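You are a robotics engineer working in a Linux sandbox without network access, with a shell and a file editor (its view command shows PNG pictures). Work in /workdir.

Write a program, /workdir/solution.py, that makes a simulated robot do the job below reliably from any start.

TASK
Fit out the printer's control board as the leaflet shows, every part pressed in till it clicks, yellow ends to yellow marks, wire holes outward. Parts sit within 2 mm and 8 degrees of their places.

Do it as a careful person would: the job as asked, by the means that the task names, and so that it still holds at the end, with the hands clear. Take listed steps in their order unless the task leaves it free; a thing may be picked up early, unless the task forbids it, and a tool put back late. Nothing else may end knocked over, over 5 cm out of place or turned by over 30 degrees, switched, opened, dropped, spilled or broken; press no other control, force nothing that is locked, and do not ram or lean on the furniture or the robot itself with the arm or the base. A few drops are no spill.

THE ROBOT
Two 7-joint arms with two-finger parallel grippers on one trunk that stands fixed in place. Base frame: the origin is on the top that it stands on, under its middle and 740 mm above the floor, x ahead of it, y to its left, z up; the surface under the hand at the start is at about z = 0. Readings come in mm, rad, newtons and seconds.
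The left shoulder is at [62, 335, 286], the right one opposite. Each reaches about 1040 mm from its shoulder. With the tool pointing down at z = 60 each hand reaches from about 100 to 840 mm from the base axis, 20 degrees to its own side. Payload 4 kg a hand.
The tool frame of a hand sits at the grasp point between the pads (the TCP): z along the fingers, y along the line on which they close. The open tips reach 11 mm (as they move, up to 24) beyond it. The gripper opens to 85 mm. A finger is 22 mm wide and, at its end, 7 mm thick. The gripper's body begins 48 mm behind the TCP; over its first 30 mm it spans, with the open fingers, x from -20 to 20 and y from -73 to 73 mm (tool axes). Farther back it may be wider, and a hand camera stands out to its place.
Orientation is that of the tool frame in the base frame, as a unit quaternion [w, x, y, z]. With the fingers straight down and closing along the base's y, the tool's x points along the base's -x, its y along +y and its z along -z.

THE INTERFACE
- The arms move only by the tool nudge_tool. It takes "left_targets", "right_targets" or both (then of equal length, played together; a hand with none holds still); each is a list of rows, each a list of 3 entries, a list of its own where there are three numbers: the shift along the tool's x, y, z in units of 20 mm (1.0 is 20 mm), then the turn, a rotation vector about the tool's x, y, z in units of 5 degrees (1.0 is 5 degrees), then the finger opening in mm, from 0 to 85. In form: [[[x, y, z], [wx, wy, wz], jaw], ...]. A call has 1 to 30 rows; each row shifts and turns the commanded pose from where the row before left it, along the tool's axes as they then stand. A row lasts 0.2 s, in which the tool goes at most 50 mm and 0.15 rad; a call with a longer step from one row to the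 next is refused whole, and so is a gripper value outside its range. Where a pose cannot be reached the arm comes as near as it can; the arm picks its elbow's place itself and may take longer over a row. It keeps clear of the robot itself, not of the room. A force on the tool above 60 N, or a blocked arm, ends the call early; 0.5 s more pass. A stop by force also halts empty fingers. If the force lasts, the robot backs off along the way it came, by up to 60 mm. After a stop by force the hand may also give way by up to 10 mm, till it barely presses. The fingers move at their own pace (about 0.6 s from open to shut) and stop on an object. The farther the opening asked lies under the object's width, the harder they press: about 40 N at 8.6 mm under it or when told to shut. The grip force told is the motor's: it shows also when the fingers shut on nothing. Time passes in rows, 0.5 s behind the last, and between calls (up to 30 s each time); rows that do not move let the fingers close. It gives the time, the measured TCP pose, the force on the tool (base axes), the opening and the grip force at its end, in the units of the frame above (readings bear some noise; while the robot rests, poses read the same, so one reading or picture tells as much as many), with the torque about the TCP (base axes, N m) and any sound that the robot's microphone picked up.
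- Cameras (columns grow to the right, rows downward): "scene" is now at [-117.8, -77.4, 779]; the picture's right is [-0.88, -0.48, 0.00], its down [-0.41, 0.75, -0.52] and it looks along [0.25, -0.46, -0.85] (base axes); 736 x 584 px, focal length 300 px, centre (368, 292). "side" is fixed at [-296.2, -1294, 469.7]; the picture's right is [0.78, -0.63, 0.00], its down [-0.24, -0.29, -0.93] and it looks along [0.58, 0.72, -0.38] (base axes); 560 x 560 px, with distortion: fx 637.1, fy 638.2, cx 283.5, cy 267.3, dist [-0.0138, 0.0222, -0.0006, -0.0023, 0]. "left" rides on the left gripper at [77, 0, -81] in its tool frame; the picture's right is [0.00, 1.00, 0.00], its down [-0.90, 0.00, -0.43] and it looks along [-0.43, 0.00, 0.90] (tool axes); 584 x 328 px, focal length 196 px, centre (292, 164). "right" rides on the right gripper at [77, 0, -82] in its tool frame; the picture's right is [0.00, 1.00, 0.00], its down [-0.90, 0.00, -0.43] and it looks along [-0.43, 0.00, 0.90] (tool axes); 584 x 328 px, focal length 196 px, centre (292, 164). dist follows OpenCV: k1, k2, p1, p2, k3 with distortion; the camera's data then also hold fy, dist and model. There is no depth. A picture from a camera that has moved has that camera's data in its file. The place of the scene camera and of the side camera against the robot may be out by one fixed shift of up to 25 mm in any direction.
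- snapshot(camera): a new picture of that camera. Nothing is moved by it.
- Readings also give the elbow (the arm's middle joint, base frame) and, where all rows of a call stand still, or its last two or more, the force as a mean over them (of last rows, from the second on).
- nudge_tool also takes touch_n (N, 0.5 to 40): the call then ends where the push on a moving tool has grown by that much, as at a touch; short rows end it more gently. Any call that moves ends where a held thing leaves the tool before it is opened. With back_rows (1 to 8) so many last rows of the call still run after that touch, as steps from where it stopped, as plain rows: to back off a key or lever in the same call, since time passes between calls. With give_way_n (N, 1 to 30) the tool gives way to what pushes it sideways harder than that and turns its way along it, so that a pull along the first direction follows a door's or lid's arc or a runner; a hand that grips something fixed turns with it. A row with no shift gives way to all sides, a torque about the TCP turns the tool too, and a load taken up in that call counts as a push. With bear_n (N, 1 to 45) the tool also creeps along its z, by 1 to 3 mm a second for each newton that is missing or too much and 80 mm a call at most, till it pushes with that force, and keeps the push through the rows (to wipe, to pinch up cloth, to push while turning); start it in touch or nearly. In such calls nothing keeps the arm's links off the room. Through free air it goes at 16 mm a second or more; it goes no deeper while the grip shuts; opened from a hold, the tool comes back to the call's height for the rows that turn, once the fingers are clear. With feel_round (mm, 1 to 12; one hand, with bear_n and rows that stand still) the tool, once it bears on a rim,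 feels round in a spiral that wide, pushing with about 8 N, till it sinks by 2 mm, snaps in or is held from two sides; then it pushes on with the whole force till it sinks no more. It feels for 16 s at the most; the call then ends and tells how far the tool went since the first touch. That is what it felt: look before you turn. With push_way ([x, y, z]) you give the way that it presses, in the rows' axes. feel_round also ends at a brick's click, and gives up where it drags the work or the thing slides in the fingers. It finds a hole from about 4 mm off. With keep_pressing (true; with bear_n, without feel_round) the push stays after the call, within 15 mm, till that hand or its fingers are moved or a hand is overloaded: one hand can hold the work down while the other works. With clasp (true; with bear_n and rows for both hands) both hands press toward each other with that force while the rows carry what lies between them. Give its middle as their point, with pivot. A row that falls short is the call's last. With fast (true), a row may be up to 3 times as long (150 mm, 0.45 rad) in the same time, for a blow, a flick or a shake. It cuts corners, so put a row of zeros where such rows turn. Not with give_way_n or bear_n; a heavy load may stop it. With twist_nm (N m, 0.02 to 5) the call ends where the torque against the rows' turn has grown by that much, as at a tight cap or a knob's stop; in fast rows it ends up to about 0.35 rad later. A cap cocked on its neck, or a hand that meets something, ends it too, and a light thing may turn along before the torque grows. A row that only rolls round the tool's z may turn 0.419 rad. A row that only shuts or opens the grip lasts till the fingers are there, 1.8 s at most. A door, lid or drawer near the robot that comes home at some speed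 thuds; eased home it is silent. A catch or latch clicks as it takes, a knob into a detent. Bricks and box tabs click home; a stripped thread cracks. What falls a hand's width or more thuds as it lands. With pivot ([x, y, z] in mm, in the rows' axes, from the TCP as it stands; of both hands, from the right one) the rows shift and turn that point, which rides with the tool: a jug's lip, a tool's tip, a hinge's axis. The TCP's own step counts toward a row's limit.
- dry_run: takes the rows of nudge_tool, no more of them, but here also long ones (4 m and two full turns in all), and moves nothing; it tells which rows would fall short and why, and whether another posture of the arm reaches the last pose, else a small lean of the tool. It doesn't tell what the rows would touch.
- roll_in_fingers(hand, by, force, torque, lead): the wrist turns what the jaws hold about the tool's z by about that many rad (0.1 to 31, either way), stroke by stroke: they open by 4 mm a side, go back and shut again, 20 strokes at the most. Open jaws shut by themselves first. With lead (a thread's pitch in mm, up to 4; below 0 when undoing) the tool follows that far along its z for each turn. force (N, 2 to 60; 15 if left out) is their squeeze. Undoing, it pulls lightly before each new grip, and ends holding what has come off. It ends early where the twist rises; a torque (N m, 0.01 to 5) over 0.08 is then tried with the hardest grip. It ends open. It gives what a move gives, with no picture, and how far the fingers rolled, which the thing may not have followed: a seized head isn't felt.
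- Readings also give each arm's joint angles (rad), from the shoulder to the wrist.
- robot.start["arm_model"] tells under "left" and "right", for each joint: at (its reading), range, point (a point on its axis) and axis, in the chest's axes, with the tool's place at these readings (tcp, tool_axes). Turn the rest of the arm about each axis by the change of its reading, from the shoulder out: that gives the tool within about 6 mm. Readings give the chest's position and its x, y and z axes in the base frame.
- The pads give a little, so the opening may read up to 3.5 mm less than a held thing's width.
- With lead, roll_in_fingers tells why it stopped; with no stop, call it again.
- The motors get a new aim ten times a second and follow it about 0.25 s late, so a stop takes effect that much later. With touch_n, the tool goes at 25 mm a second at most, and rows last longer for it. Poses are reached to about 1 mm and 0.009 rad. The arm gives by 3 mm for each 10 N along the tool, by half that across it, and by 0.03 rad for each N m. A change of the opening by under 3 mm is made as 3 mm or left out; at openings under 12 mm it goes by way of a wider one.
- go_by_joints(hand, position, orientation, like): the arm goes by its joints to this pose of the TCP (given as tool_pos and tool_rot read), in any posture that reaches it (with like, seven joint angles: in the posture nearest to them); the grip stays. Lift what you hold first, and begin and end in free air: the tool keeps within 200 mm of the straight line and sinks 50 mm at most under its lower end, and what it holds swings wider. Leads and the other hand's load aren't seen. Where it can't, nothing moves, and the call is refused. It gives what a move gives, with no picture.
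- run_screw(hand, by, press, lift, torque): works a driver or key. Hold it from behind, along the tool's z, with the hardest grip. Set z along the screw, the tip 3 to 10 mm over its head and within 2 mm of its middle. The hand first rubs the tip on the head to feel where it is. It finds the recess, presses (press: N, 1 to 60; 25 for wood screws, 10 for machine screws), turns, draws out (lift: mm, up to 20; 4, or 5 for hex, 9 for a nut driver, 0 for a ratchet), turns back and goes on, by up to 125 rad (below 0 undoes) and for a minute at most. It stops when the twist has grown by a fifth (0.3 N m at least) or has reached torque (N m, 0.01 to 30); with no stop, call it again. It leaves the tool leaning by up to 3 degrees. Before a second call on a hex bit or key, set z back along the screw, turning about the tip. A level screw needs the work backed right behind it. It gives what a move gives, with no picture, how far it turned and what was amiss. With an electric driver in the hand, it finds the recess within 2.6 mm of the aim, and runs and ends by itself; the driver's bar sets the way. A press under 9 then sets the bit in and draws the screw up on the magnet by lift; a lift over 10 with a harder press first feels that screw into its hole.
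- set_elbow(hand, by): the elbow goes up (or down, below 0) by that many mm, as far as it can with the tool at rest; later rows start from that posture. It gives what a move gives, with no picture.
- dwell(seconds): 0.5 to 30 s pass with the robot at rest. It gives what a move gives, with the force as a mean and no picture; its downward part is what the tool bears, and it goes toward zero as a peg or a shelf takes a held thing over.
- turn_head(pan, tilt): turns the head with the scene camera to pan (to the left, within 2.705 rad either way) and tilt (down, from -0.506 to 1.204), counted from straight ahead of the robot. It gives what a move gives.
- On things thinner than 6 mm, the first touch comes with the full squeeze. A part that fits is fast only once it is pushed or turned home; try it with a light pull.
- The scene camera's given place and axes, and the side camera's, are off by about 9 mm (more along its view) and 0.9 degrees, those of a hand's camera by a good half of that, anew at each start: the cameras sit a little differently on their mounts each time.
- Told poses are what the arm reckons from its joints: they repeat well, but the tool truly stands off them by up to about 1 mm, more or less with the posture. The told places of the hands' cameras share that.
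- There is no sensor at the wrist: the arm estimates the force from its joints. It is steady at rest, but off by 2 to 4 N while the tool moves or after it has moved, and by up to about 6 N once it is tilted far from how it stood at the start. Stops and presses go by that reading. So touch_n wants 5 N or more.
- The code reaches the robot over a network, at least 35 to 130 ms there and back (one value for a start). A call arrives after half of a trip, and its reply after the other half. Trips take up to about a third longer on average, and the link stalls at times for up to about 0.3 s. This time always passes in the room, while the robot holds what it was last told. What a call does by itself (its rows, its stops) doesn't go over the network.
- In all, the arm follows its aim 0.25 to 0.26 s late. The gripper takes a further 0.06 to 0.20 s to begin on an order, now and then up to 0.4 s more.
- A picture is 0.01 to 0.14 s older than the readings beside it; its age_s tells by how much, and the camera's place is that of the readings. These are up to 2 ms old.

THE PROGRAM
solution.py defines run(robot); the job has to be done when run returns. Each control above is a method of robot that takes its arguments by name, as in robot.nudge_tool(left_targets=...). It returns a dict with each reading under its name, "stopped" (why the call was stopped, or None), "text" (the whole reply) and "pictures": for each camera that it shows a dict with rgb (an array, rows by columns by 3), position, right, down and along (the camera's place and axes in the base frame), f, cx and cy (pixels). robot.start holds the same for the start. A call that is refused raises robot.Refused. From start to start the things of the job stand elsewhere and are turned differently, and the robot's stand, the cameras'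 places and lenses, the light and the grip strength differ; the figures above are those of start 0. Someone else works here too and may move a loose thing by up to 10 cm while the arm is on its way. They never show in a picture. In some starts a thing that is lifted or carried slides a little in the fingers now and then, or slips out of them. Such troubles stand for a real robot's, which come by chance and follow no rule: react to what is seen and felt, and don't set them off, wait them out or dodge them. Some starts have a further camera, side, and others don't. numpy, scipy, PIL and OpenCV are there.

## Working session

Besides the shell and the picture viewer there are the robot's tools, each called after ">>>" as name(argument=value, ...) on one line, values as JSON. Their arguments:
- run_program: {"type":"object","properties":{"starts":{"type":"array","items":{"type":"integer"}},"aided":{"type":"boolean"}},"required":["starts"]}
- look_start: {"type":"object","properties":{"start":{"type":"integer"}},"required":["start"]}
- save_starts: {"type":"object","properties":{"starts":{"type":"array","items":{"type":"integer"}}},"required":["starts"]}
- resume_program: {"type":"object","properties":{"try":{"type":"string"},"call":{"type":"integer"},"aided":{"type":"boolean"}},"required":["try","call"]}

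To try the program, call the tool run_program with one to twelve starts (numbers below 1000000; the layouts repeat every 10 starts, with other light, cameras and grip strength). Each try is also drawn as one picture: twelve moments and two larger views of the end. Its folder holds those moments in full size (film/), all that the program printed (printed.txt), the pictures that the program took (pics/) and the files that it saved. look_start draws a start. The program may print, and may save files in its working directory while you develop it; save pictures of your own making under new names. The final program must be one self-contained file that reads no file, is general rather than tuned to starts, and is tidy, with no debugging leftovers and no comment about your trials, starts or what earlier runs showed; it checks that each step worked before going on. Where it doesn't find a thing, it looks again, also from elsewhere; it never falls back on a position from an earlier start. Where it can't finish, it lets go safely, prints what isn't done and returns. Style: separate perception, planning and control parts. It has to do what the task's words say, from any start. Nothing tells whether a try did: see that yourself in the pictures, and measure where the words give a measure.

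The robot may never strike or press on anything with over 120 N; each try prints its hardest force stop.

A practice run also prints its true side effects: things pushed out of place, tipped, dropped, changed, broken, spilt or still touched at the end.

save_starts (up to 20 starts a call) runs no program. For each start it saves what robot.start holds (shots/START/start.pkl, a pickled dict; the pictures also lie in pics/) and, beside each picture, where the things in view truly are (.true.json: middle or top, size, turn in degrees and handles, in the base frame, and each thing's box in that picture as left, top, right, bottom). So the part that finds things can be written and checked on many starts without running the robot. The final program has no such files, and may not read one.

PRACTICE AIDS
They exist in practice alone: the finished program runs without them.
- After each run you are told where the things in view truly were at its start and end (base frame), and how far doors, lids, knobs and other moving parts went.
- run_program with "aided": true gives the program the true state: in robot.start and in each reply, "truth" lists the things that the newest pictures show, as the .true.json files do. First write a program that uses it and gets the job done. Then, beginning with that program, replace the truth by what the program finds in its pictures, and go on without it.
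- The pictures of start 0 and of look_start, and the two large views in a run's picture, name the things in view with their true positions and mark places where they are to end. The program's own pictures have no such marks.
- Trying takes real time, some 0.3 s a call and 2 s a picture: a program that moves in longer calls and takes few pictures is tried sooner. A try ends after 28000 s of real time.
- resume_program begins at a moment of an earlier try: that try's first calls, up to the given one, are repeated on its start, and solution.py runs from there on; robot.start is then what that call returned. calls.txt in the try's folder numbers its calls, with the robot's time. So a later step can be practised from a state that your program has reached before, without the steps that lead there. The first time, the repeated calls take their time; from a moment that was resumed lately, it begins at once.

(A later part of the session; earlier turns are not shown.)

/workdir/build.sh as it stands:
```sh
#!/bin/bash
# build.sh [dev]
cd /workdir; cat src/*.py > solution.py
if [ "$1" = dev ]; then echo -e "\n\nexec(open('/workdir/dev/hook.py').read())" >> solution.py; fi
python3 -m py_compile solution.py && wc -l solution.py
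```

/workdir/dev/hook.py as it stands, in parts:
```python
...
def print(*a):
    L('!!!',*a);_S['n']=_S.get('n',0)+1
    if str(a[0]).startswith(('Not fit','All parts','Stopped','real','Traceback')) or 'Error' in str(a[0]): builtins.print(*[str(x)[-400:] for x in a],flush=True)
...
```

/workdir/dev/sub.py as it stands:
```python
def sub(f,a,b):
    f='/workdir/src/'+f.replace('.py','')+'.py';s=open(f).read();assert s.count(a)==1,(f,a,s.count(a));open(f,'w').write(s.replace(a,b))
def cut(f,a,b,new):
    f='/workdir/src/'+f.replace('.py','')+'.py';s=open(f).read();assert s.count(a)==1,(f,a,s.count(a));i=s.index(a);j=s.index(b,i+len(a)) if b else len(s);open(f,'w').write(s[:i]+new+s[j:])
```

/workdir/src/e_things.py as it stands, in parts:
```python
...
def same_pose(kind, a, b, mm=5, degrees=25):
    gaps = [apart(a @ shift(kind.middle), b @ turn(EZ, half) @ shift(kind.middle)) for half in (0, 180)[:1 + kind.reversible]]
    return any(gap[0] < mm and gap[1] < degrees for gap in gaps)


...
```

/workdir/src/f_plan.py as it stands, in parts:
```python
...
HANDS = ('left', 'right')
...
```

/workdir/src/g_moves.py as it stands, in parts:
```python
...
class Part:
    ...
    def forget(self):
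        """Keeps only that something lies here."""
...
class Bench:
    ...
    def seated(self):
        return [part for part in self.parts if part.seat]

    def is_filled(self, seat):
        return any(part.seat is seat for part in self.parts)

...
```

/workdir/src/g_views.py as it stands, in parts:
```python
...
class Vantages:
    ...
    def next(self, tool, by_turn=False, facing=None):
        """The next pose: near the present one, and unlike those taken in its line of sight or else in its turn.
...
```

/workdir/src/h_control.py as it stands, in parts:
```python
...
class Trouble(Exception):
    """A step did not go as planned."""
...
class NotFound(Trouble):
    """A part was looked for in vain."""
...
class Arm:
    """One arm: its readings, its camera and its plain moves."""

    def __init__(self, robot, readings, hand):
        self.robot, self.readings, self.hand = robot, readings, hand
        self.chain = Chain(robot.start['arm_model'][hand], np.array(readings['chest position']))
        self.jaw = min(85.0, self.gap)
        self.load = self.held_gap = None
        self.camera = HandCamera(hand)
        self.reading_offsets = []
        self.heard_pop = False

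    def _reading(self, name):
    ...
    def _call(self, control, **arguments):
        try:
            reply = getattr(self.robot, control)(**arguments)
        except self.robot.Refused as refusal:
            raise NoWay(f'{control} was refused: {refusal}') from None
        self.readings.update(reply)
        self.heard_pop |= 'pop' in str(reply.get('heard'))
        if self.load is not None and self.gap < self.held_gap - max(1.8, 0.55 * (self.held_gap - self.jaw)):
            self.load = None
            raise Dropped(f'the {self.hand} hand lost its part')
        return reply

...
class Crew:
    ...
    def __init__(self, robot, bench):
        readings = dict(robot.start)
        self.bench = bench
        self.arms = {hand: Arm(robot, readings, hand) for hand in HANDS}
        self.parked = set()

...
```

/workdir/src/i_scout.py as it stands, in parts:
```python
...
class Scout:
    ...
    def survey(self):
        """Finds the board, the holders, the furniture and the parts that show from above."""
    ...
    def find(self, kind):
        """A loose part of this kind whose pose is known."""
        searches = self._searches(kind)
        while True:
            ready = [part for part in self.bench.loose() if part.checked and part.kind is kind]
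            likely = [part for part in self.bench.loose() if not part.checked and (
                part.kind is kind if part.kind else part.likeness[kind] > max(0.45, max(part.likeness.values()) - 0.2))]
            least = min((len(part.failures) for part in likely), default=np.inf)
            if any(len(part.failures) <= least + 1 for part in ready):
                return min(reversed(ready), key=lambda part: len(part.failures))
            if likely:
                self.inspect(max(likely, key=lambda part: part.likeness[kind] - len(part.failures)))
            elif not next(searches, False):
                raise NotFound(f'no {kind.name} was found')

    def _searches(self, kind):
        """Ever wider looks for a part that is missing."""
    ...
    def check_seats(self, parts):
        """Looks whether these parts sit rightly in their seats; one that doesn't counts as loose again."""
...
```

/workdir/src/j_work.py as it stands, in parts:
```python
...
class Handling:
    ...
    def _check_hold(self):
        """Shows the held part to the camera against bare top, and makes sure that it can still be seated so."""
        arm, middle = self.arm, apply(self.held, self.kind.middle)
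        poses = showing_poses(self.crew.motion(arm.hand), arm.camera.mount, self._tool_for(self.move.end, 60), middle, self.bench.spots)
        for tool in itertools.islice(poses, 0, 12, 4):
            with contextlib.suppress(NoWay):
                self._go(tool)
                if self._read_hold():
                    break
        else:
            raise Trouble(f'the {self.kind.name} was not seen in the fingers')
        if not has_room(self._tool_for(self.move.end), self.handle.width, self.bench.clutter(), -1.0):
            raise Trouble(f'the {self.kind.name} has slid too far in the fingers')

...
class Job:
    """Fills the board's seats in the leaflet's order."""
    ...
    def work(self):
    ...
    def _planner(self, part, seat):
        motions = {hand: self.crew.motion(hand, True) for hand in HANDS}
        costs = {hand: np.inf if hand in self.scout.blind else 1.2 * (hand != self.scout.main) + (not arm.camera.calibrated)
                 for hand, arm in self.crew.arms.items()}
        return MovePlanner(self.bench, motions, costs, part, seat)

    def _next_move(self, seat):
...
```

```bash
        return aside < 3.5 and 1.3 - 0.4 * attempt < depth < self.kind.travel + 3 and clicked(arm.press(-EZ, force))


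# ======================================================================================
# The job
# ======================================================================================

class Job:
    """Fills the board's seats in the leaflet's order."""

    PATIENCE = 24

    def __init__(self, robot):
        self.bench = Bench(stepped_block(OPEN_ZONE[1] + 5, -2000, 2000))
        self.crew = Crew(robot, self.bench)
        self.scout = Scout(self.crew, self.bench, robot.start['pictures']['scene'])
        self.spent = dict.fromkeys(leaflet_seats(), 0)

    def work(self):
        self.scout.survey()
        while True:
            waiting = [seat for seat, spent in self.spent.items() if spent < self.PATIENCE and not self.bench.is_filled(seat)]
            seat = min(waiting, key=lambda seat: seat.step, default=None)
            due = self._due_for_check(seat)
            if not due and seat is None:
                return
            if due:
                self.scout.check_seats(due)
                continue
            try:
                self.spent[seat] += 1
                self._next_move(seat)
            except Trouble as trouble:
                print(f'{seat.label}: {trouble}')
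                self.spent[seat] += self.PATIENCE // 2 if isinstance(trouble, NotFound) else 2

    def _due_for_check(self, seat):
        """The seated parts of one step that have to be looked at before this seat's turn."""
        if any(arm.heard_pop for arm in self.crew.arms.values()):
            for arm in self.crew.arms.values():
                arm.heard_pop = False
            for part in self.bench.seated():
                part.checked = False
            return self.bench.seated()[-1:]
        due = [part for part in self.bench.seated() if not part.checked and (seat is None or part.seat.step != seat.step)]
        return [part for part in due if part.seat.step == due[0].seat.step]

    def _planner(self, part, seat):
        motions = {hand: self.crew.motion(hand, True) for hand in HANDS}
        costs = {hand: np.inf if hand in self.scout.blind else 1.2 * (hand != self.scout.main) + (not arm.camera.calibrated)
                 for hand, arm in self.crew.arms.items()}
        return MovePlanner(self.bench, motions, costs, part, seat)

    def _next_move(self, seat):
        part = self.scout.find(seat.kind)
        move = self._planner(part, seat).next_move()
        if move is None:
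            part, move = self._make_room(part, seat)
        try:
            Handling(self.crew, self.scout, part, move).carry_out()
        except Trouble:
            part.failures.append(move)
            raise

    def _make_room(self, part, seat):
        """For a part that offers no grasp: the move of a neighbour that may be in its way, or its own once they are read."""
        def gap(other):
            return other.solids().clearance(np.r_[part.centre, 0], 999)[()]
        neighbours = sorted((other for other in self.bench.loose() if other is not part and gap(other) < 110), key=gap)
        for other in neighbours[:3]:
            if not other.checked and other in self.bench.parts:
                self.scout.inspect(other)
        move = part.kind is seat.kind and part in self.bench.parts and self._planner(part, seat).next_move()
        if move:
            return part, move
        for other in neighbours:
            if other.kind and other.checked and other in self.bench.parts:
                move = self._planner(other, next(own for own in self.spent if own.kind is other.kind)).move_aside()
                if move:
                    return other, move
        part.forget()
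        part.failures.append(None)
        raise Trouble(f'no grasp was found for the {seat.kind.name}')

    def finish(self):
        """Takes both hands clear and tells what is left undone."""
        self.crew.parked.clear()
        for hand in HANDS:
            with contextlib.suppress(Trouble):
                self.crew.park(hand)
        undone = [f'{seat.label} ({seat.kind.name})' for seat in self.spent if not self.bench.is_filled(seat)]
        print('Not fitted: ' + ', '.join(undone) if undone else 'All parts are fitted.')


def run(robot):
    job = Job(robot)
    try:
        job.work()
    except Trouble as trouble:
        print(f'Stopped: {trouble}')
    finally:
        job.finish()
EOF
cat > e1.py <<'EOF'
from sub import *
cut('g_moves','def release_opening(','def body_balls','''def has_room(tool, gap, clutter, margin=0.0):
    """Whether the hand fits at a pose, and on its way back from there."""
    tools = np.array([blend(tool, hover_over(tool), share) for share in (0, 0.2, 0.4)])
    return bool(clutter.clearance(placed(hand_balls(gap), tools)).min() > margin)


def release_opening(tool, width, clutter):
    """How far each finger may open in a seat."""
    return next((opening for opening in (6.0, 5.0, 4.0) if has_room(tool, width + 2 * opening, clutter, 1.8)), RELEASE_OPENING)


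''')
sub('g_moves','''for move in self.part.failures if move.hand == hand''','''for move in self.part.failures if move and move.hand == hand''')
sub('j_work','''self.handle.width, self.bench.clutter()):
            raise Trouble(f'the {self.kind.name} has slid''','''self.handle.width, self.bench.clutter(), -1.0):
            raise Trouble(f'the {self.kind.name} has slid''')
import re
h=open('hook.py').read()
def rep(a,b):
    global h
    assert a in h,a
    h=h.replace(a,b)
rep("def _rec(R,t,blobs,kinds,levels,leaning):","def _rec(R,t,blobs,kinds,levels,leaning,scenery):")
rep("D('rec',((blobs,kinds,levels,leaning),R))","D('rec',((blobs,kinds,levels,leaning,scenery),R))")
rep("def _con(r,t,kind,at,v):","def _con(r,t,kind,at,v,scenery):")
rep("((kind,at,v),r)","((kind,at,v,scenery),r)")
rep("def _hand(r,t,kind,handle,held,v,board):","def _hand(r,t,kind,handle,held,v):")
rep("((kind,handle,held,v,board),r)","((kind,handle,held,v),r)")
a=h.index("def _seat(");b=h.index("def _mv(")
h=h[:a]+'''def _seat(r,t,kind,goal,V,scenery):
    p,O=r;L('  SEAT',D('seat',((kind,goal,V,scenery),r)),kind.name[:8],[_vn(v) for v in V],f'expl {p.explained:.2f}',[(*np.round(apart(goal@shift(kind.middle),o.pose@shift(kind.middle)),1).tolist(),round(float(o.cost/p.cost),2)) for o in O],f'{t:.1f}s',_truth(apply(goal,kind.middle)))
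wrap(G,'read_in_seat',_seat)
wrap(G,'hole_evidence',lambda r,t,k,at,v:L('   HOLES',_vn(v),round(r,2)))
wrap(G,'locate_board',lambda r,t,s,b,v,p:L('  BOARD',_vn(v),untwist(inverse(b@shift(p))@r@shift(p))*DEG,f'{t:.1f}s'))
'''+h[b:]
open('hook.py','w').write(h)
open('extra.py','w').write('''wrap(Handling,'_offset',lambda r,t,s,g:L('   depth',np.round(r[1],1),'at',untwist(inverse(g)@s.arm.tool@s.held)*DEG))
_rel=Handling._release
def _r(s,o,about=None):
    if about is not None: L('   final',untwist(inverse(about)@s.arm.tool@s.held)*DEG,'open',o)
    _rel(s,o,about)
Handling._release=_r
wrap(G,'way_up',lambda r,t,*a:len(r)>1 and L('   WAYUP',r[0],f'{t:.1f}s'))
''')
EOF
python3 e1.py; cat store.py; cd ..; ./build.sh dev; python3 -m pyflakes solution.py 2>&1 | head
```

```text
import pickle,weakref,io,os
_RGB={}
def _named():
    N={}
    for k in KINDS:
        N[id(k)]=('kind',k.name);N[id(k.shape)]=('shape',k.name);N[id(k.body)]=('body',k.name)
        for i,h in enumerate(k.handles): N[id(h)]=('handle',k.name,i)
    return N
class _P(pickle.Pickler):
    N=_named()
    def persistent_id(s,o):
        if id(o) in s.N: return s.N[id(o)]
        if isinstance(o,View):
            e=_RGB.get(id(o.rgb))
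            if e and e[1]() is o.rgb:
                return ('view',e[0],o.camera,o.blur,np.packbits(o.free>0))
        if isinstance(o,(Part,Bench,Seat,Move,Grasp,Solids,Blob,Reading,Motion,Chain,TopMap)): 
            return None
    def reducer_override(s,o):
        if isinstance(o,type) and o.__name__ in globals() and globals()[o.__name__] is o and o.__name__ not in('Rotation',): return (eval,('__import__("load").'+o.__name__,))
        return NotImplemented
def dump(name,o):
    with open(name,'wb') as f: _P(f).dump(o)
def getview(d,n):
    m=pickle.load(open(f'{d}/v{n:03d}.pkl','rb'));g=m.pop('grey');tr=m.pop('truth');tag=m.pop('tag')
    m['rgb']=np.float32(cv2.imdecode(m['rgb'],1))/np.float32(g);m['free']=np.unpackbits(m['free'])[:328*584].reshape(328,584).astype('f')
    v=View(**m);v.n=n;v.truth=tr;v.tag=tag;return v
def undump(name):
    d=os.path.dirname(name);K={k.name:k for k in KINDS}
    class U(pickle.Unpickler):
        def persistent_load(s,p):
            if p[0]=='view':
                v=getview(d,p[1]);v.camera,v.blur=p[2:4];v.free=np.unpackbits(p[4])[:328*584].reshape(328,584).astype('f');return v
            k=K[p[1]];return k if p[0]=='kind' else k.handles[p[2]] if p[0]=='handle' else getattr(k,p[0])
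    return U(open(name,'rb')).load()
2927 solution.py
python3.13: No module named pyflakes
```

```bash
cd /workdir/dev; cat > e1.py <<'EOF'
from sub import *
cut('j_work','    def work(self):','    def _planner(','''    def work(self):
        self.scout.survey()
        while seat := self._next_seat():
            self.spent[seat] += 1
            try:
                self._next_move(seat)
            except Trouble as trouble:
                print(f'{seat.label}: {trouble}')
                self.spent[seat] += self.PATIENCE // 2 if isinstance(trouble, NotFound) else 2

    def _next_seat(self):
        """The first open seat, once the finished steps have been looked over; all of them if a part was heard to pop out."""
        popped, self.crew.sounds[:] = 'pop' in ''.join(self.crew.sounds), []
        for part in self.bench.seated():
            part.checked &= not popped
        while True:
            seat = next((seat for seat, spent in self.spent.items() if spent < self.PATIENCE and not self.bench.is_filled(seat)), None)
            due = [part for part in self.bench.seated() if not part.checked and (popped or not seat or part.seat.step != seat.step)]
            if not due:
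                return seat
            self.scout.check_seats([part for part in due if part.seat.step == due[0].seat.step])

''')
sub('j_work','''        part = self.scout.find(seat.kind)
        move = ''','''        part, goal = self.scout.find(seat.kind), self.bench.board @ seat.pose
        if same_pose(seat.kind, part.pose, goal, 1.2, 5):
            part.pose, part.seat = goal, seat
            return
        move = ''')
sub('j_work','''        for tool in itertools.islice(poses, 0, 12, 4):
''','''        for tool in [*itertools.islice(poses, 0, 8, 4), arm.tool]:
''')
sub('j_work','''        else:
            raise Trouble(f'the {self.kind.name} was not seen in the fingers')
''','''        else:
            if len(self.part.failures) < 2:
                raise Trouble(f'the {self.kind.name} was not seen in the fingers')
''')
sub('h_control','''        self.heard_pop |= 'pop' in str(reply.get('heard'))
''','''        self.sounds.append(str(reply.get('heard') or ''))
''')
sub('h_control','''        self.heard_pop = False
''','')
sub('h_control','''    def __init__(self, robot, readings, hand):
        self.robot, self.readings, self.hand = robot, readings, hand''','''    def __init__(self, robot, readings, sounds, hand):
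        self.robot, self.readings, self.sounds, self.hand = robot, readings, sounds, hand''')
sub('h_control','''        self.bench = bench
        self.arms = {hand: Arm(robot, readings, hand) for hand in HANDS}''','''        self.bench, self.sounds = bench, []
        self.arms = {hand: Arm(robot, readings, self.sounds, hand) for hand in HANDS}''')
sub('i_scout','''        part.forget()
        bench, seen = self.bench, []
''','''        part.forget()
        bench, seen, part.checked = self.bench, [], False
''')
sub('i_scout','''        searches = self._searches(kind)
        while True:
''','''        searches = self._searches(kind)
        for _ in range(90):
''')
sub('i_scout','''            elif not next(searches, False):
                raise NotFound(f'no {kind.name} was found')
''','''            elif not next(searches, False):
                break
        raise NotFound(f'no {kind.name} was found')
''')
EOF
python3 e1.py; cat >> extra.py <<'EOF'
LIMIT=3000
_nm=Job._next_move
def _n(s,seat):
    if time.time()-_T0>LIMIT: raise RuntimeError('time limit')
    if s.spent[seat]>13: s.spent[seat]=99
    _nm(s,seat)
Job._next_move=_n
EOF
cd ..; ./build.sh dev; df -h /workdir | tail -1; du -sh runs
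```

```text
2924 solution.py
/dev/vda        252G  4.6G   77G   6% /
2.9G	runs
```

>>> run_program(starts=[10,11,12,13,14,15,16,17,18,19], aided=true)

```text
start 10: the program ran to its end; ended at 1730 s after 828 calls; force stops 0; side effects: none; picture: runs/018_start10/film.png
truly, at the start (base frame, mm): stepper driver middle [417.0, -192.0, 7.0], turned 49.0 degrees; stepper driver middle [424.0, -365.0, 7.0], turned 24.0 degrees; stepper driver middle [408.0, -408.0, 11.0], turned 83.0 degrees; stepper driver middle [322.0, -328.0, 11.0], turned 50.0 degrees; extruder driver middle [333.0, -113.0, 7.0], turned -85.0 degrees; blade fuse middle [375.0, -690.0, 3.0], turned 108.0 degrees; blade fuse middle [358.0, -498.0, 3.0], turned -17.0 degrees; blade fuse middle [182.0, -902.0, 3.0], turned -89.0 degrees; wide terminal block middle [367.0, -305.0, 7.0], turned -101.0 degrees; wide terminal block middle [89.0, -889.0, 7.0], turned 110.0 degrees; narrow terminal block middle [114.0, -608.0, 6.0], turned 147.0 degrees; narrow terminal block middle [347.0, -608.0, 6.0], turned 30.0 degrees; plug-in relay middle [92.0, -133.0, 8.0], turned -164.0 degrees; radio module middle [46.0, -510.0, 8.0], turned 140.0 degrees; fan bridge middle [383.0, -822.0, 16.0], turned -95.0 degrees; thing middle [555.0, -20.0, 83.0], turned 90.0 degrees
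truly, at the end (base frame, mm): stepper driver middle [281.0, -420.0, 40.0], turned -90.0 degrees; stepper driver middle [281.0, -510.0, 40.0], turned -90.0 degrees; stepper driver middle [281.0, -450.0, 40.0], turned -90.0 degrees; stepper driver middle [281.0, -480.0, 40.0], turned -89.0 degrees; extruder driver middle [179.0, -345.0, 9.0], turned 119.0 degrees; blade fuse middle [375.0, -690.0, 3.0], turned 108.0 degrees; blade fuse middle [241.0, -426.0, 38.0], turned 90.0 degrees; blade fuse middle [241.0, -450.0, 38.0], turned -90.0 degrees; wide terminal block middle [367.0, -312.0, 7.0], turned -101.0 degrees; wide terminal block middle [89.0, -889.0, 7.0], turned 110.0 degrees; narrow terminal block middle [114.0, -608.0, 6.0], turned 147.0 degrees; narrow terminal block middle [347.0, -608.0, 6.0], turned 30.0 degrees; plug-in relay middle [92.0, -133.0, 8.0], turned -164.0 degrees; radio module middle [46.0, -510.0, 8.0], turned 140.0 degrees; fan bridge middle [383.0, -822.0, 16.0], turned -95.0 degrees; parts holder middle [220.0, -720.0, 7.0], turned -90.0 degrees
Not fitted: E (extruder driver), 10A (10 A fuse), RELAY (relay), RADIO (radio module), FAN (narrow terminal block), HOT END (narrow terminal block), BED (wide terminal block), POWER (wide terminal block), FANS (fan bridge)
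s, soften, 2 if soften > 1 else 3, **options))
                ~~~~~~~~~~^^^^^^^^^^^^^^^^^^^^^^^^^^^^^^^^^^^^^^^^^^^^^^^^^^^^^^^^^^^^^^^^^
  File "solution.py", line 521, in __init__
    self._colour(true_colours)
    ~~~~~~~~~~~~^^^^^^^^^^^^^^
  File "solution.py", line 534, in _colour
    a = self.cover[..., flat].reshape(-1, flat.sum())
ValueError: cannot reshape array of size 0 into shape (0)

real 11 troubles 1487s cpu 348s sim 1730s views 182 calls 828 mem 313

start 11: the program ran to its end; ended at 3198 s after 1683 calls; force stops 0; side effects: none; picture: runs/018_start11/film.png
truly, at the start (base frame, mm): stepper driver middle [218.0, -186.0, 7.0], turned -101.0 degrees; stepper driver middle [55.0, -91.0, 7.0], turned 119.0 degrees; stepper driver middle [431.0, -814.0, 11.0], turned -129.0 degrees; stepper driver middle [19.0, -624.0, 11.0], turned -20.0 degrees; extruder driver middle [345.0, -246.0, 7.0], turned 77.0 degrees; blade fuse middle [342.0, -751.0, 3.0], turned -54.0 degrees; blade fuse middle [256.0, -383.0, 3.0], turned 179.0 degrees; blade fuse middle [261.0, -810.0, 3.0], turned -93.0 degrees; wide terminal block middle [32.0, -414.0, 7.0], turned 93.0 degrees; wide terminal block middle [112.0, -662.0, 7.0], turned -99.0 degrees; narrow terminal block middle [5.0, -539.0, 6.0], turned 94.0 degrees; narrow terminal block middle [366.0, -820.0, 6.0], turned 19.0 degrees; plug-in relay middle [349.0, -496.0, 8.0], turned -48.0 degrees; radio module middle [46.0, -569.0, 8.0], turned 148.0 degrees; fan bridge middle [328.0, -625.0, 16.0], turned -87.0 degrees; thing middle [505.0, -70.0, 83.0], turned 90.0 degrees
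truly, at the end (base frame, mm): stepper driver middle [231.0, -500.0, 40.0], turned -90.0 degrees; stepper driver middle [231.0, -530.0, 40.0], turned -90.0 degrees; stepper driver middle [431.0, -814.0, 11.0], turned -129.0 degrees; stepper driver middle [231.0, -470.0, 40.0], turned -90.0 degrees; extruder driver middle [231.0, -590.0, 40.0], turned -90.0 degrees; blade fuse middle [191.0, -452.0, 38.0], turned 90.0 degrees; blade fuse middle [191.0, -500.0, 38.0], turned -90.0 degrees; wide terminal block middle [147.0, -508.0, 39.0], turned -90.0 degrees; wide terminal block middle [112.0, -662.0, 7.0], turned -99.0 degrees; narrow terminal block middle [147.0, -552.0, 39.0], turned -90.0 degrees; narrow terminal block middle [147.0, -592.0, 39.0], turned -90.0 degrees; plug-in relay middle [189.0, -560.0, 39.0], turned -90.0 degrees; radio module middle [191.0, -600.0, 36.0], turned -90.0 degrees; fan bridge middle [327.0, -620.0, 16.0], turned -86.0 degrees; parts holder middle [170.0, -770.0, 7.0], turned -90.0 degrees; fan duct middle [255.0, 520.0, 7.0], turned -90.0 degrees
Not fitted: Z2 (stepper driver), POWER (wide terminal block), FANS (fan bridge)
^^^^^^^^^^^^^^^^^^^^^^
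  File "solution.py", line 1044, in __init__
    behind = Comparison(view, self.window, scenery, true_colours=True)
  File "solution.py", line 521, in __init__
    self._colour(true_colours)
    ~~~~~~~~~~~~^^^^^^^^^^^^^^
  File "solution.py", line 534, in _colour
    a = self.cover[..., flat].reshape(-1, flat.sum())
ValueError: cannot reshape array of size 0 into shape (0)

real 20 troubles 2280s cpu 330s sim 3198s views 373 calls 1683 mem 373

start 12: the program ran to its end; ended at 974 s after 512 calls; force stops 0; side effects: none; picture: runs/018_start12/film.png
truly, at the start (base frame, mm): stepper driver middle [373.0, -98.0, 7.0], turned 26.0 degrees; stepper driver middle [372.0, -69.0, 7.0], turned -14.0 degrees; stepper driver middle [130.0, -297.0, 11.0], turned -73.0 degrees; stepper driver middle [346.0, -282.0, 11.0], turned -130.0 degrees; extruder driver middle [126.0, 142.0, 7.0], turned 161.0 degrees; blade fuse middle [148.0, -395.0, 3.0], turned 29.0 degrees; blade fuse middle [127.0, -42.0, 3.0], turned -173.0 degrees; blade fuse middle [96.0, -395.0, 3.0], turned 143.0 degrees; wide terminal block middle [98.0, -122.0, 7.0], turned 68.0 degrees; wide terminal block middle [450.0, -563.0, 7.0], turned -34.0 degrees; narrow terminal block middle [389.0, -181.0, 6.0], turned 104.0 degrees; narrow terminal block middle [355.0, -655.0, 6.0], turned 152.0 degrees; plug-in relay middle [133.0, -190.0, 8.0], turned 79.0 degrees; radio module middle [160.0, -656.0, 8.0], turned 46.0 degrees; fan bridge middle [334.0, -499.0, 20.0], turned -90.0 degrees; leaflet middle [555.0, -186.0, 133.0], turned -100.0 degrees
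truly, at the end (base frame, mm): stepper driver middle [281.0, -250.0, 40.0], turned -90.0 degrees; stepper driver middle [281.0, -220.0, 40.0], turned -90.0 degrees; stepper driver middle [281.0, -310.0, 40.0], turned -90.0 degrees; stepper driver middle [281.0, -280.0, 40.0], turned -90.0 degrees; extruder driver middle [281.0, -340.0, 40.0], turned -90.0 degrees; blade fuse middle [148.0, -395.0, 3.0], turned 29.0 degrees; blade fuse middle [241.0, -226.0, 38.0], turned 90.0 degrees; blade fuse middle [241.0, -250.0, 38.0], turned 90.0 degrees; wide terminal block middle [98.0, -122.0, 7.0], turned 68.0 degrees; wide terminal block middle [450.0, -563.0, 7.0], turned -34.0 degrees; narrow terminal block middle [389.0, -181.0, 6.0], turned 104.0 degrees; narrow terminal block middle [355.0, -655.0, 6.0], turned 152.0 degrees; plug-in relay middle [133.0, -190.0, 8.0], turned 79.0 degrees; radio module middle [160.0, -656.0, 8.0], turned 46.0 degrees; fan bridge middle [334.0, -499.0, 20.0], turned -90.0 degrees; parts holder middle [220.0, -520.0, 7.0], turned -90.0 degrees
Not fitted: 10A (10 A fuse), RELAY (relay), RADIO (radio module), FAN (narrow terminal block), HOT END (narrow terminal block), BED (wide terminal block), POWER (wide terminal block), FANS (fan bridge)
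hape, at, 3), scenery)
  File "solution.py", line 1044, in __init__
    behind = Comparison(view, self.window, scenery, true_colours=True)
  File "solution.py", line 521, in __init__
    self._colour(true_colours)
    ~~~~~~~~~~~~^^^^^^^^^^^^^^
  File "solution.py", line 534, in _colour
    a = self.cover[..., flat].reshape(-1, flat.sum())
ValueError: cannot reshape array of size 0 into shape (0)

real 1 troubles 832s cpu 130s sim 974s views 113 calls 512 mem 310

start 13: the program ran to its end; ended at 538 s after 238 calls; force stops 0; side effects: none; picture: runs/018_start13/film.png
truly, at the start (base frame, mm): stepper driver middle [65.0, -97.0, 7.0], turned 60.0 degrees; stepper driver middle [399.0, -196.0, 7.0], turned 65.0 degrees; stepper driver middle [349.0, -131.0, 11.0], turned 84.0 degrees; stepper driver middle [78.0, -144.0, 11.0], turned 159.0 degrees; extruder driver middle [100.0, 106.0, 7.0], turned -18.0 degrees; blade fuse middle [361.0, -349.0, 3.0], turned 127.0 degrees; blade fuse middle [337.0, -35.0, 3.0], turned 133.0 degrees; wide terminal block middle [222.0, -58.0, 10.0], turned 151.0 degrees; wide terminal block middle [299.0, -343.0, 7.0], turned -35.0 degrees; narrow terminal block middle [387.0, 7.0, 6.0], turned -88.0 degrees; narrow terminal block middle [354.0, -287.0, 6.0], turned -6.0 degrees; plug-in relay middle [106.0, -208.0, 8.0], turned 90.0 degrees; radio module middle [62.0, -198.0, 8.0], turned -70.0 degrees; fan bridge middle [319.0, -482.0, 16.0], turned 89.0 degrees; leaflet middle [538.0, -89.0, 133.0], turned -85.0 degrees; thing middle [525.0, -620.0, 83.0], turned 90.0 degrees
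truly, at the end (base frame, mm): stepper driver middle [281.0, -150.0, 40.0], turned -90.0 degrees; stepper driver middle [281.0, -120.0, 40.0], turned -91.0 degrees; stepper driver middle [349.0, -131.0, 11.0], turned 84.0 degrees; stepper driver middle [13.0, -687.0, 7.0], turned -29.0 degrees; extruder driver middle [100.0, 106.0, 7.0], turned -18.0 degrees; blade fuse middle [361.0, -349.0, 3.0], turned 127.0 degrees; blade fuse middle [337.0, -35.0, 3.0], turned 133.0 degrees; blade fuse middle [75.0, -422.0, 3.0], turned -147.0 degrees; wide terminal block middle [222.0, -58.0, 10.0], turned 151.0 degrees; wide terminal block middle [299.0, -343.0, 7.0], turned -35.0 degrees; narrow terminal block middle [387.0, 7.0, 6.0], turned -88.0 degrees; narrow terminal block middle [354.0, -287.0, 6.0], turned -6.0 degrees; plug-in relay middle [106.0, -208.0, 8.0], turned 90.0 degrees; radio module middle [62.0, -198.0, 8.0], turned -70.0 degrees; fan bridge middle [319.0, -482.0, 16.0], turned 89.0 degrees; new fan middle [205.0, 600.0, 8.0], turned -82.0 degrees
Not fitted: Z1 (stepper driver), Z2 (stepper driver), E (extruder driver), 20A (20 A fuse), 15A (15 A fuse), 10A (10 A fuse), RELAY (relay), RADIO (radio module), FAN (narrow terminal block), HOT END (narrow terminal block), BED (wide terminal block), POWER (wide terminal block), FANS (fan bridge)
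^^^^^^^^^^^^^^^^^^^^^^
  File "solution.py", line 1044, in __init__
    behind = Comparison(view, self.window, scenery, true_colours=True)
  File "solution.py", line 521, in __init__
    self._colour(true_colours)
    ~~~~~~~~~~~~^^^^^^^^^^^^^^
  File "solution.py", line 534, in _colour
    a = self.cover[..., flat].reshape(-1, flat.sum())
ValueError: cannot reshape array of size 0 into shape (0)

real 2 troubles 461s cpu 69s sim 538s views 50 calls 238 mem 329

start 14: the program ran to its end; ended at 2352 s after 1188 calls; force stops 0; side effects: none; picture: runs/018_start14/film.png
truly, at the start (base frame, mm): stepper driver middle [185.0, -63.0, 13.0], turned 71.0 degrees; stepper driver middle [289.0, 10.0, 7.0], turned 148.0 degrees; stepper driver middle [81.0, -32.0, 11.0], turned 149.0 degrees; stepper driver middle [316.0, -261.0, 15.0], turned 115.0 degrees; extruder driver middle [312.0, 124.0, 7.0], turned -70.0 degrees; blade fuse middle [351.0, -561.0, 3.0], turned -81.0 degrees; blade fuse middle [373.0, 135.0, 3.0], turned -115.0 degrees; blade fuse middle [220.0, -543.0, 3.0], turned -169.0 degrees; wide terminal block middle [360.0, -193.0, 7.0], turned -138.0 degrees; wide terminal block middle [171.0, -570.0, 7.0], turned 66.0 degrees; narrow terminal block middle [321.0, 200.0, 6.0], turned 174.0 degrees; narrow terminal block middle [362.0, -291.0, 6.0], turned 155.0 degrees; plug-in relay middle [103.0, 136.0, 8.0], turned -55.0 degrees; radio module middle [140.0, -112.0, 8.0], turned -90.0 degrees; fan bridge middle [360.0, -428.0, 16.0], turned 75.0 degrees; leaflet middle [498.0, -106.0, 133.0], turned -91.0 degrees
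truly, at the end (base frame, mm): stepper driver middle [281.0, -120.0, 40.0], turned -90.0 degrees; stepper driver middle [281.0, -150.0, 40.0], turned -90.0 degrees; stepper driver middle [281.0, -180.0, 40.0], turned -90.0 degrees; stepper driver middle [316.0, -261.0, 15.0], turned 115.0 degrees; extruder driver middle [281.0, -240.0, 40.0], turned -91.0 degrees; blade fuse middle [241.0, -102.0, 38.0], turned 90.0 degrees; blade fuse middle [241.0, -126.0, 38.0], turned 90.0 degrees; blade fuse middle [241.0, -150.0, 38.0], turned 90.0 degrees; wide terminal block middle [197.0, -158.0, 39.0], turned -90.0 degrees; wide terminal block middle [197.0, -114.0, 39.0], turned -90.0 degrees; narrow terminal block middle [197.0, -202.0, 39.0], turned -90.0 degrees; narrow terminal block middle [197.0, -242.0, 39.0], turned -90.0 degrees; plug-in relay middle [239.0, -210.0, 39.0], turned 89.0 degrees; radio module middle [241.0, -250.0, 36.0], turned -90.0 degrees; fan bridge middle [28.0, 235.0, 16.0], turned 112.0 degrees; broken fan middle [305.0, 600.0, 8.0], turned -102.0 degrees
Not fitted: Z2 (stepper driver), FANS (fan bridge)
s, soften, 2 if soften > 1 else 3, **options))
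                ~~~~~~~~~~^^^^^^^^^^^^^^^^^^^^^^^^^^^^^^^^^^^^^^^^^^^^^^^^^^^^^^^^^^^^^^^^^
  File "solution.py", line 521, in __init__
    self._colour(true_colours)
    ~~~~~~~~~~~~^^^^^^^^^^^^^^
  File "solution.py", line 534, in _colour
    a = self.cover[..., flat].reshape(-1, flat.sum())
ValueError: cannot reshape array of size 0 into shape (0)

real 13 troubles 2008s cpu 402s sim 2352s views 266 calls 1188 mem 452

start 15: the program ran to its end; ended at 2772 s after 1405 calls; force stops 0; side effects: none; picture: runs/018_start15/film.png
truly, at the start (base frame, mm): stepper driver middle [88.0, -97.0, 7.0], turned -170.0 degrees; stepper driver middle [141.0, -421.0, 15.0], turned 41.0 degrees; stepper driver middle [62.0, -581.0, 11.0], turned 127.0 degrees; stepper driver middle [39.0, -777.0, 11.0], turned -99.0 degrees; extruder driver middle [-13.0, -227.0, 7.0], turned 139.0 degrees; blade fuse middle [277.0, -384.0, 3.0], turned 17.0 degrees; blade fuse middle [27.0, -169.0, 3.0], turned 122.0 degrees; blade fuse middle [28.0, -821.0, 3.0], turned 142.0 degrees; wide terminal block middle [306.0, -585.0, 7.0], turned -86.0 degrees; wide terminal block middle [74.0, -702.0, 7.0], turned -127.0 degrees; narrow terminal block middle [-16.0, -365.0, 6.0], turned -20.0 degrees; narrow terminal block middle [269.0, -791.0, 6.0], turned 111.0 degrees; plug-in relay middle [320.0, -398.0, 8.0], turned 175.0 degrees; radio module middle [57.0, -513.0, 8.0], turned -116.0 degrees; fan bridge middle [320.0, -797.0, 16.0], turned 90.0 degrees; thing middle [505.0, -70.0, 83.0], turned 90.0 degrees
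truly, at the end (base frame, mm): stepper driver middle [231.0, -560.0, 40.0], turned -89.0 degrees; stepper driver middle [231.0, -470.0, 40.0], turned -89.0 degrees; stepper driver middle [231.0, -500.0, 40.0], turned -90.0 degrees; stepper driver middle [231.0, -530.0, 40.0], turned -90.0 degrees; blade fuse middle [187.0, -461.0, 33.0], turned -89.0 degrees; blade fuse middle [191.0, -476.0, 38.0], turned 90.0 degrees; blade fuse middle [191.0, -500.0, 38.0], turned -90.0 degrees; wide terminal block middle [147.0, -464.0, 39.0], turned -90.0 degrees; wide terminal block middle [147.0, -508.0, 39.0], turned -89.0 degrees; narrow terminal block middle [147.0, -552.0, 39.0], turned -90.0 degrees; narrow terminal block middle [269.0, -791.0, 6.0], turned 111.0 degrees; plug-in relay middle [189.0, -560.0, 39.0], turned -90.0 degrees; radio module middle [191.0, -600.0, 36.0], turned -90.0 degrees; fan bridge middle [231.0, -530.0, 46.0], turned -90.0 degrees; parts holder middle [170.0, -770.0, 7.0], turned -90.0 degrees
Not fitted: 10A (10 A fuse), FAN (narrow terminal block)
real 11 troubles 1993s cpu 267s sim 2772s views 278 calls 1405 mem 375

start 16: the program ran to its end; ended at 1695 s after 817 calls; force stops 0; side effects: none; picture: runs/018_start16/film.png
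truly, at the start (base frame, mm): stepper driver middle [239.0, -309.0, 7.0], turned 153.0 degrees; stepper driver middle [53.0, -410.0, 7.0], turned 51.0 degrees; stepper driver middle [52.0, -470.0, 11.0], turned 41.0 degrees; stepper driver middle [346.0, -506.0, 11.0], turned -74.0 degrees; extruder driver middle [272.0, -255.0, 7.0], turned -98.0 degrees; blade fuse middle [63.0, -521.0, 3.0], turned 17.0 degrees; blade fuse middle [306.0, -630.0, 3.0], turned 50.0 degrees; blade fuse middle [203.0, -652.0, 6.0], turned -70.0 degrees; wide terminal block middle [299.0, -418.0, 7.0], turned 137.0 degrees; wide terminal block middle [40.0, -746.0, 7.0], turned -100.0 degrees; narrow terminal block middle [4.0, -570.0, 6.0], turned -2.0 degrees; narrow terminal block middle [19.0, -667.0, 6.0], turned -91.0 degrees; plug-in relay middle [279.0, -490.0, 8.0], turned -84.0 degrees; radio module middle [270.0, -584.0, 12.0], turned 165.0 degrees; fan bridge middle [320.0, -752.0, 16.0], turned -85.0 degrees; thing middle [505.0, -70.0, 83.0], turned 90.0 degrees
truly, at the end (base frame, mm): stepper driver middle [231.0, -500.0, 40.0], turned -90.0 degrees; stepper driver middle [231.0, -560.0, 40.0], turned -89.0 degrees; stepper driver middle [231.0, -470.0, 40.0], turned -90.0 degrees; stepper driver middle [231.0, -530.0, 41.0], turned -90.0 degrees; extruder driver middle [231.0, -590.0, 40.0], turned -90.0 degrees; blade fuse middle [191.0, -452.0, 38.0], turned 90.0 degrees; blade fuse middle [191.0, -476.0, 38.0], turned 90.0 degrees; blade fuse middle [191.0, -500.0, 38.0], turned -90.0 degrees; wide terminal block middle [299.0, -418.0, 7.0], turned 137.0 degrees; wide terminal block middle [40.0, -746.0, 7.0], turned -100.0 degrees; narrow terminal block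 middle [4.0, -570.0, 6.0], turned -2.0 degrees; narrow terminal block middle [19.0, -667.0, 6.0], turned -91.0 degrees; plug-in relay middle [279.0, -487.0, 8.0], turned -89.0 degrees; radio module middle [270.0, -584.0, 12.0], turned 165.0 degrees; fan bridge middle [320.0, -752.0, 16.0], turned -85.0 degrees; parts holder middle [170.0, -770.0, 7.0], turned -90.0 degrees
Not fitted: RELAY (relay), RADIO (radio module), FAN (narrow terminal block), HOT END (narrow terminal block), BED (wide terminal block), POWER (wide terminal block), FANS (fan bridge)
hape, at, 3), scenery)
  File "solution.py", line 1044, in __init__
    behind = Comparison(view, self.window, scenery, true_colours=True)
  File "solution.py", line 521, in __init__
    self._colour(true_colours)
    ~~~~~~~~~~~~^^^^^^^^^^^^^^
  File "solution.py", line 534, in _colour
    a = self.cover[..., flat].reshape(-1, flat.sum())
ValueError: cannot reshape array of size 0 into shape (0)

real 4 troubles 1415s cpu 291s sim 1695s views 176 calls 817 mem 338

start 17: the program ran to its end; ended at 1423 s after 662 calls; force stops 0; side effects: none; picture: runs/018_start17/film.png
truly, at the start (base frame, mm): stepper driver middle [106.0, 161.0, 7.0], turned -85.0 degrees; stepper driver middle [398.0, 40.0, 7.0], turned 85.0 degrees; stepper driver middle [326.0, -113.0, 11.0], turned 131.0 degrees; stepper driver middle [439.0, -415.0, 11.0], turned -122.0 degrees; extruder driver middle [109.0, 2.0, 7.0], turned 119.0 degrees; blade fuse middle [298.0, -466.0, 3.0], turned 92.0 degrees; blade fuse middle [147.0, -167.0, 3.0], turned -135.0 degrees; blade fuse middle [375.0, -451.0, 3.0], turned 93.0 degrees; wide terminal block middle [394.0, -123.0, 7.0], turned -136.0 degrees; wide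 terminal block middle [105.0, -210.0, 7.0], turned 154.0 degrees; narrow terminal block middle [329.0, 102.0, 6.0], turned -55.0 degrees; narrow terminal block middle [355.0, -174.0, 6.0], turned -107.0 degrees; plug-in relay middle [93.0, 45.0, 8.0], turned -19.0 degrees; radio module middle [389.0, -334.0, 8.0], turned -31.0 degrees; fan bridge middle [43.0, -482.0, 16.0], turned -93.0 degrees; leaflet middle [549.0, -145.0, 133.0], turned -96.0 degrees
truly, at the end (base frame, mm): stepper driver middle [281.0, -120.0, 40.0], turned -90.0 degrees; stepper driver middle [281.0, -150.0, 40.0], turned -90.0 degrees; stepper driver middle [281.0, -180.0, 40.0], turned -91.0 degrees; stepper driver middle [281.0, -210.0, 40.0], turned -90.0 degrees; extruder driver middle [281.0, -240.0, 40.0], turned -90.0 degrees; blade fuse middle [298.0, -466.0, 3.0], turned 92.0 degrees; blade fuse middle [147.0, -167.0, 3.0], turned -135.0 degrees; blade fuse middle [241.0, -150.0, 38.0], turned 90.0 degrees; wide terminal block middle [394.0, -123.0, 7.0], turned -136.0 degrees; wide terminal block middle [105.0, -210.0, 7.0], turned 154.0 degrees; narrow terminal block middle [329.0, 102.0, 6.0], turned -55.0 degrees; narrow terminal block middle [355.0, -174.0, 6.0], turned -107.0 degrees; plug-in relay middle [93.0, 45.0, 8.0], turned -19.0 degrees; radio module middle [389.0, -334.0, 8.0], turned -31.0 degrees; fan bridge middle [43.0, -482.0, 16.0], turned -93.0 degrees; new fan middle [205.0, 600.0, 8.0], turned -82.0 degrees
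Not fitted: 15A (15 A fuse), 10A (10 A fuse), RELAY (relay), RADIO (radio module), FAN (narrow terminal block), HOT END (narrow terminal block), BED (wide terminal block), POWER (wide terminal block), FANS (fan bridge)
^^^^^^^^^^^^^^^^^^^^^^
  File "solution.py", line 1044, in __init__
    behind = Comparison(view, self.window, scenery, true_colours=True)
  File "solution.py", line 521, in __init__
    self._colour(true_colours)
    ~~~~~~~~~~~~^^^^^^^^^^^^^^
  File "solution.py", line 534, in _colour
    a = self.cover[..., flat].reshape(-1, flat.sum())
ValueError: cannot reshape array of size 0 into shape (0)

real 5 troubles 1139s cpu 208s sim 1423s views 141 calls 662 mem 360

start 18: the program ran to its end; ended at 1213 s after 558 calls; force stops 0; side effects: none; picture: runs/018_start18/film.png
truly, at the start (base frame, mm): stepper driver middle [355.0, -41.0, 7.0], turned 164.0 degrees; stepper driver middle [134.0, -71.0, 7.0], turned 16.0 degrees; stepper driver middle [206.0, -311.0, 11.0], turned -170.0 degrees; stepper driver middle [117.0, -147.0, 11.0], turned -22.0 degrees; extruder driver middle [112.0, -222.0, 7.0], turned -85.0 degrees; blade fuse middle [380.0, -485.0, 3.0], turned 90.0 degrees; blade fuse middle [303.0, -70.0, 11.0], turned 176.0 degrees; blade fuse middle [350.0, -167.0, 3.0], turned 79.0 degrees; wide terminal block middle [405.0, -190.0, 7.0], turned -110.0 degrees; wide terminal block middle [395.0, -340.0, 7.0], turned -104.0 degrees; narrow terminal block middle [129.0, -265.0, 6.0], turned -10.0 degrees; narrow terminal block middle [141.0, -385.0, 6.0], turned -74.0 degrees; plug-in relay middle [131.0, 171.0, 8.0], turned 29.0 degrees; radio module middle [336.0, -287.0, 8.0], turned 90.0 degrees; fan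 bridge middle [307.0, -430.0, 20.0], turned -85.0 degrees; leaflet middle [549.0, -237.0, 133.0], turned -89.0 degrees
truly, at the end (base frame, mm): stepper driver middle [281.0, -150.0, 40.0], turned -90.0 degrees; stepper driver middle [281.0, -120.0, 40.0], turned -90.0 degrees; stepper driver middle [281.0, -180.0, 40.0], turned -90.0 degrees; stepper driver middle [281.0, -210.0, 40.0], turned -90.0 degrees; extruder driver middle [281.0, -240.0, 40.0], turned -90.0 degrees; blade fuse middle [380.0, -485.0, 3.0], turned 90.0 degrees; blade fuse middle [303.0, -70.0, 11.0], turned 176.0 degrees; blade fuse middle [350.0, -167.0, 3.0], turned 79.0 degrees; wide terminal block middle [405.0, -190.0, 7.0], turned -110.0 degrees; wide terminal block middle [395.0, -340.0, 7.0], turned -104.0 degrees; narrow terminal block middle [129.0, -265.0, 6.0], turned -10.0 degrees; narrow terminal block middle [141.0, -385.0, 6.0], turned -74.0 degrees; plug-in relay middle [131.0, 171.0, 8.0], turned 29.0 degrees; radio module middle [336.0, -287.0, 8.0], turned 90.0 degrees; fan bridge middle [307.0, -430.0, 20.0], turned -85.0 degrees; new fan middle [205.0, 600.0, 8.0], turned -82.0 degrees
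Not fitted: 20A (20 A fuse), 15A (15 A fuse), 10A (10 A fuse), RELAY (relay), RADIO (radio module), FAN (narrow terminal block), HOT END (narrow terminal block), BED (wide terminal block), POWER (wide terminal block), FANS (fan bridge)
^^^^^^^^^^^^^^^^^^^^^^
  File "solution.py", line 1044, in __init__
    behind = Comparison(view, self.window, scenery, true_colours=True)
  File "solution.py", line 521, in __init__
    self._colour(true_colours)
    ~~~~~~~~~~~~^^^^^^^^^^^^^^
  File "solution.py", line 534, in _colour
    a = self.cover[..., flat].reshape(-1, flat.sum())
ValueError: cannot reshape array of size 0 into shape (0)

real 2 troubles 940s cpu 131s sim 1213s views 110 calls 558 mem 346

start 19: the program ran to its end; ended at 383 s after 159 calls; force stops 0; side effects: none; picture: runs/018_start19/film.png
truly, at the start (base frame, mm): stepper driver middle [336.0, -83.0, 7.0], turned -161.0 degrees; stepper driver middle [62.0, -26.0, 7.0], turned -135.0 degrees; stepper driver middle [395.0, -118.0, 11.0], turned 44.0 degrees; stepper driver middle [329.0, -255.0, 11.0], turned -117.0 degrees; extruder driver middle [151.0, -114.0, 7.0], turned 76.0 degrees; blade fuse middle [251.0, -604.0, 3.0], turned -84.0 degrees; blade fuse middle [347.0, 13.0, 3.0], turned 165.0 degrees; blade fuse middle [44.0, -252.0, 3.0], turned -162.0 degrees; wide terminal block middle [334.0, 141.0, 7.0], turned -4.0 degrees; wide terminal block middle [385.0, -252.0, 7.0], turned 122.0 degrees; narrow terminal block middle [306.0, 75.0, 6.0], turned 87.0 degrees; narrow terminal block middle [358.0, -185.0, 6.0], turned 154.0 degrees; plug-in relay middle [141.0, 207.0, 8.0], turned 74.0 degrees; radio module middle [243.0, -350.0, 16.0], turned 89.0 degrees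; fan bridge middle [371.0, -547.0, 16.0], turned -72.0 degrees; leaflet middle [541.0, -163.0, 133.0], turned -94.0 degrees
truly, at the end (base frame, mm): stepper driver middle [378.0, -397.0, 7.0], turned -75.0 degrees; stepper driver middle [62.0, -26.0, 7.0], turned -135.0 degrees; stepper driver middle [395.0, -118.0, 11.0], turned 44.0 degrees; stepper driver middle [327.0, -254.0, 11.0], turned -115.0 degrees; extruder driver middle [151.0, -114.0, 7.0], turned 76.0 degrees; blade fuse middle [251.0, -604.0, 3.0], turned -84.0 degrees; blade fuse middle [347.0, 13.0, 3.0], turned 165.0 degrees; blade fuse middle [44.0, -252.0, 3.0], turned -162.0 degrees; wide terminal block middle [334.0, 141.0, 7.0], turned -4.0 degrees; wide terminal block middle [385.0, -252.0, 7.0], turned 122.0 degrees; narrow terminal block middle [306.0, 75.0, 6.0], turned 87.0 degrees; narrow terminal block middle [358.0, -185.0, 6.0], turned 154.0 degrees; plug-in relay middle [141.0, 207.0, 8.0], turned 74.0 degrees; radio module middle [243.0, -350.0, 16.0], turned 89.0 degrees; fan bridge middle [371.0, -547.0, 16.0], turned -72.0 degrees; new fan middle [205.0, 600.0, 8.0], turned -82.0 degrees
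Not fitted: X (stepper driver), Y (stepper driver), Z1 (stepper driver), Z2 (stepper driver), E (extruder driver), 20A (20 A fuse), 15A (15 A fuse), 10A (10 A fuse), RELAY (relay), RADIO (radio module), FAN (narrow terminal block), HOT END (narrow terminal block), BED (wide terminal block), POWER (wide terminal block), FANS (fan bridge)
s, soften, 2 if soften > 1 else 3, **options))
                ~~~~~~~~~~^^^^^^^^^^^^^^^^^^^^^^^^^^^^^^^^^^^^^^^^^^^^^^^^^^^^^^^^^^^^^^^^^
  File "solution.py", line 521, in __init__
    self._colour(true_colours)
    ~~~~~~~~~~~~^^^^^^^^^^^^^^
  File "solution.py", line 534, in _colour
    a = self.cover[..., flat].reshape(-1, flat.sum())
ValueError: cannot reshape array of size 0 into shape (0)

real 2 troubles 409s cpu 76s sim 383s views 39 calls 159 mem 273
```

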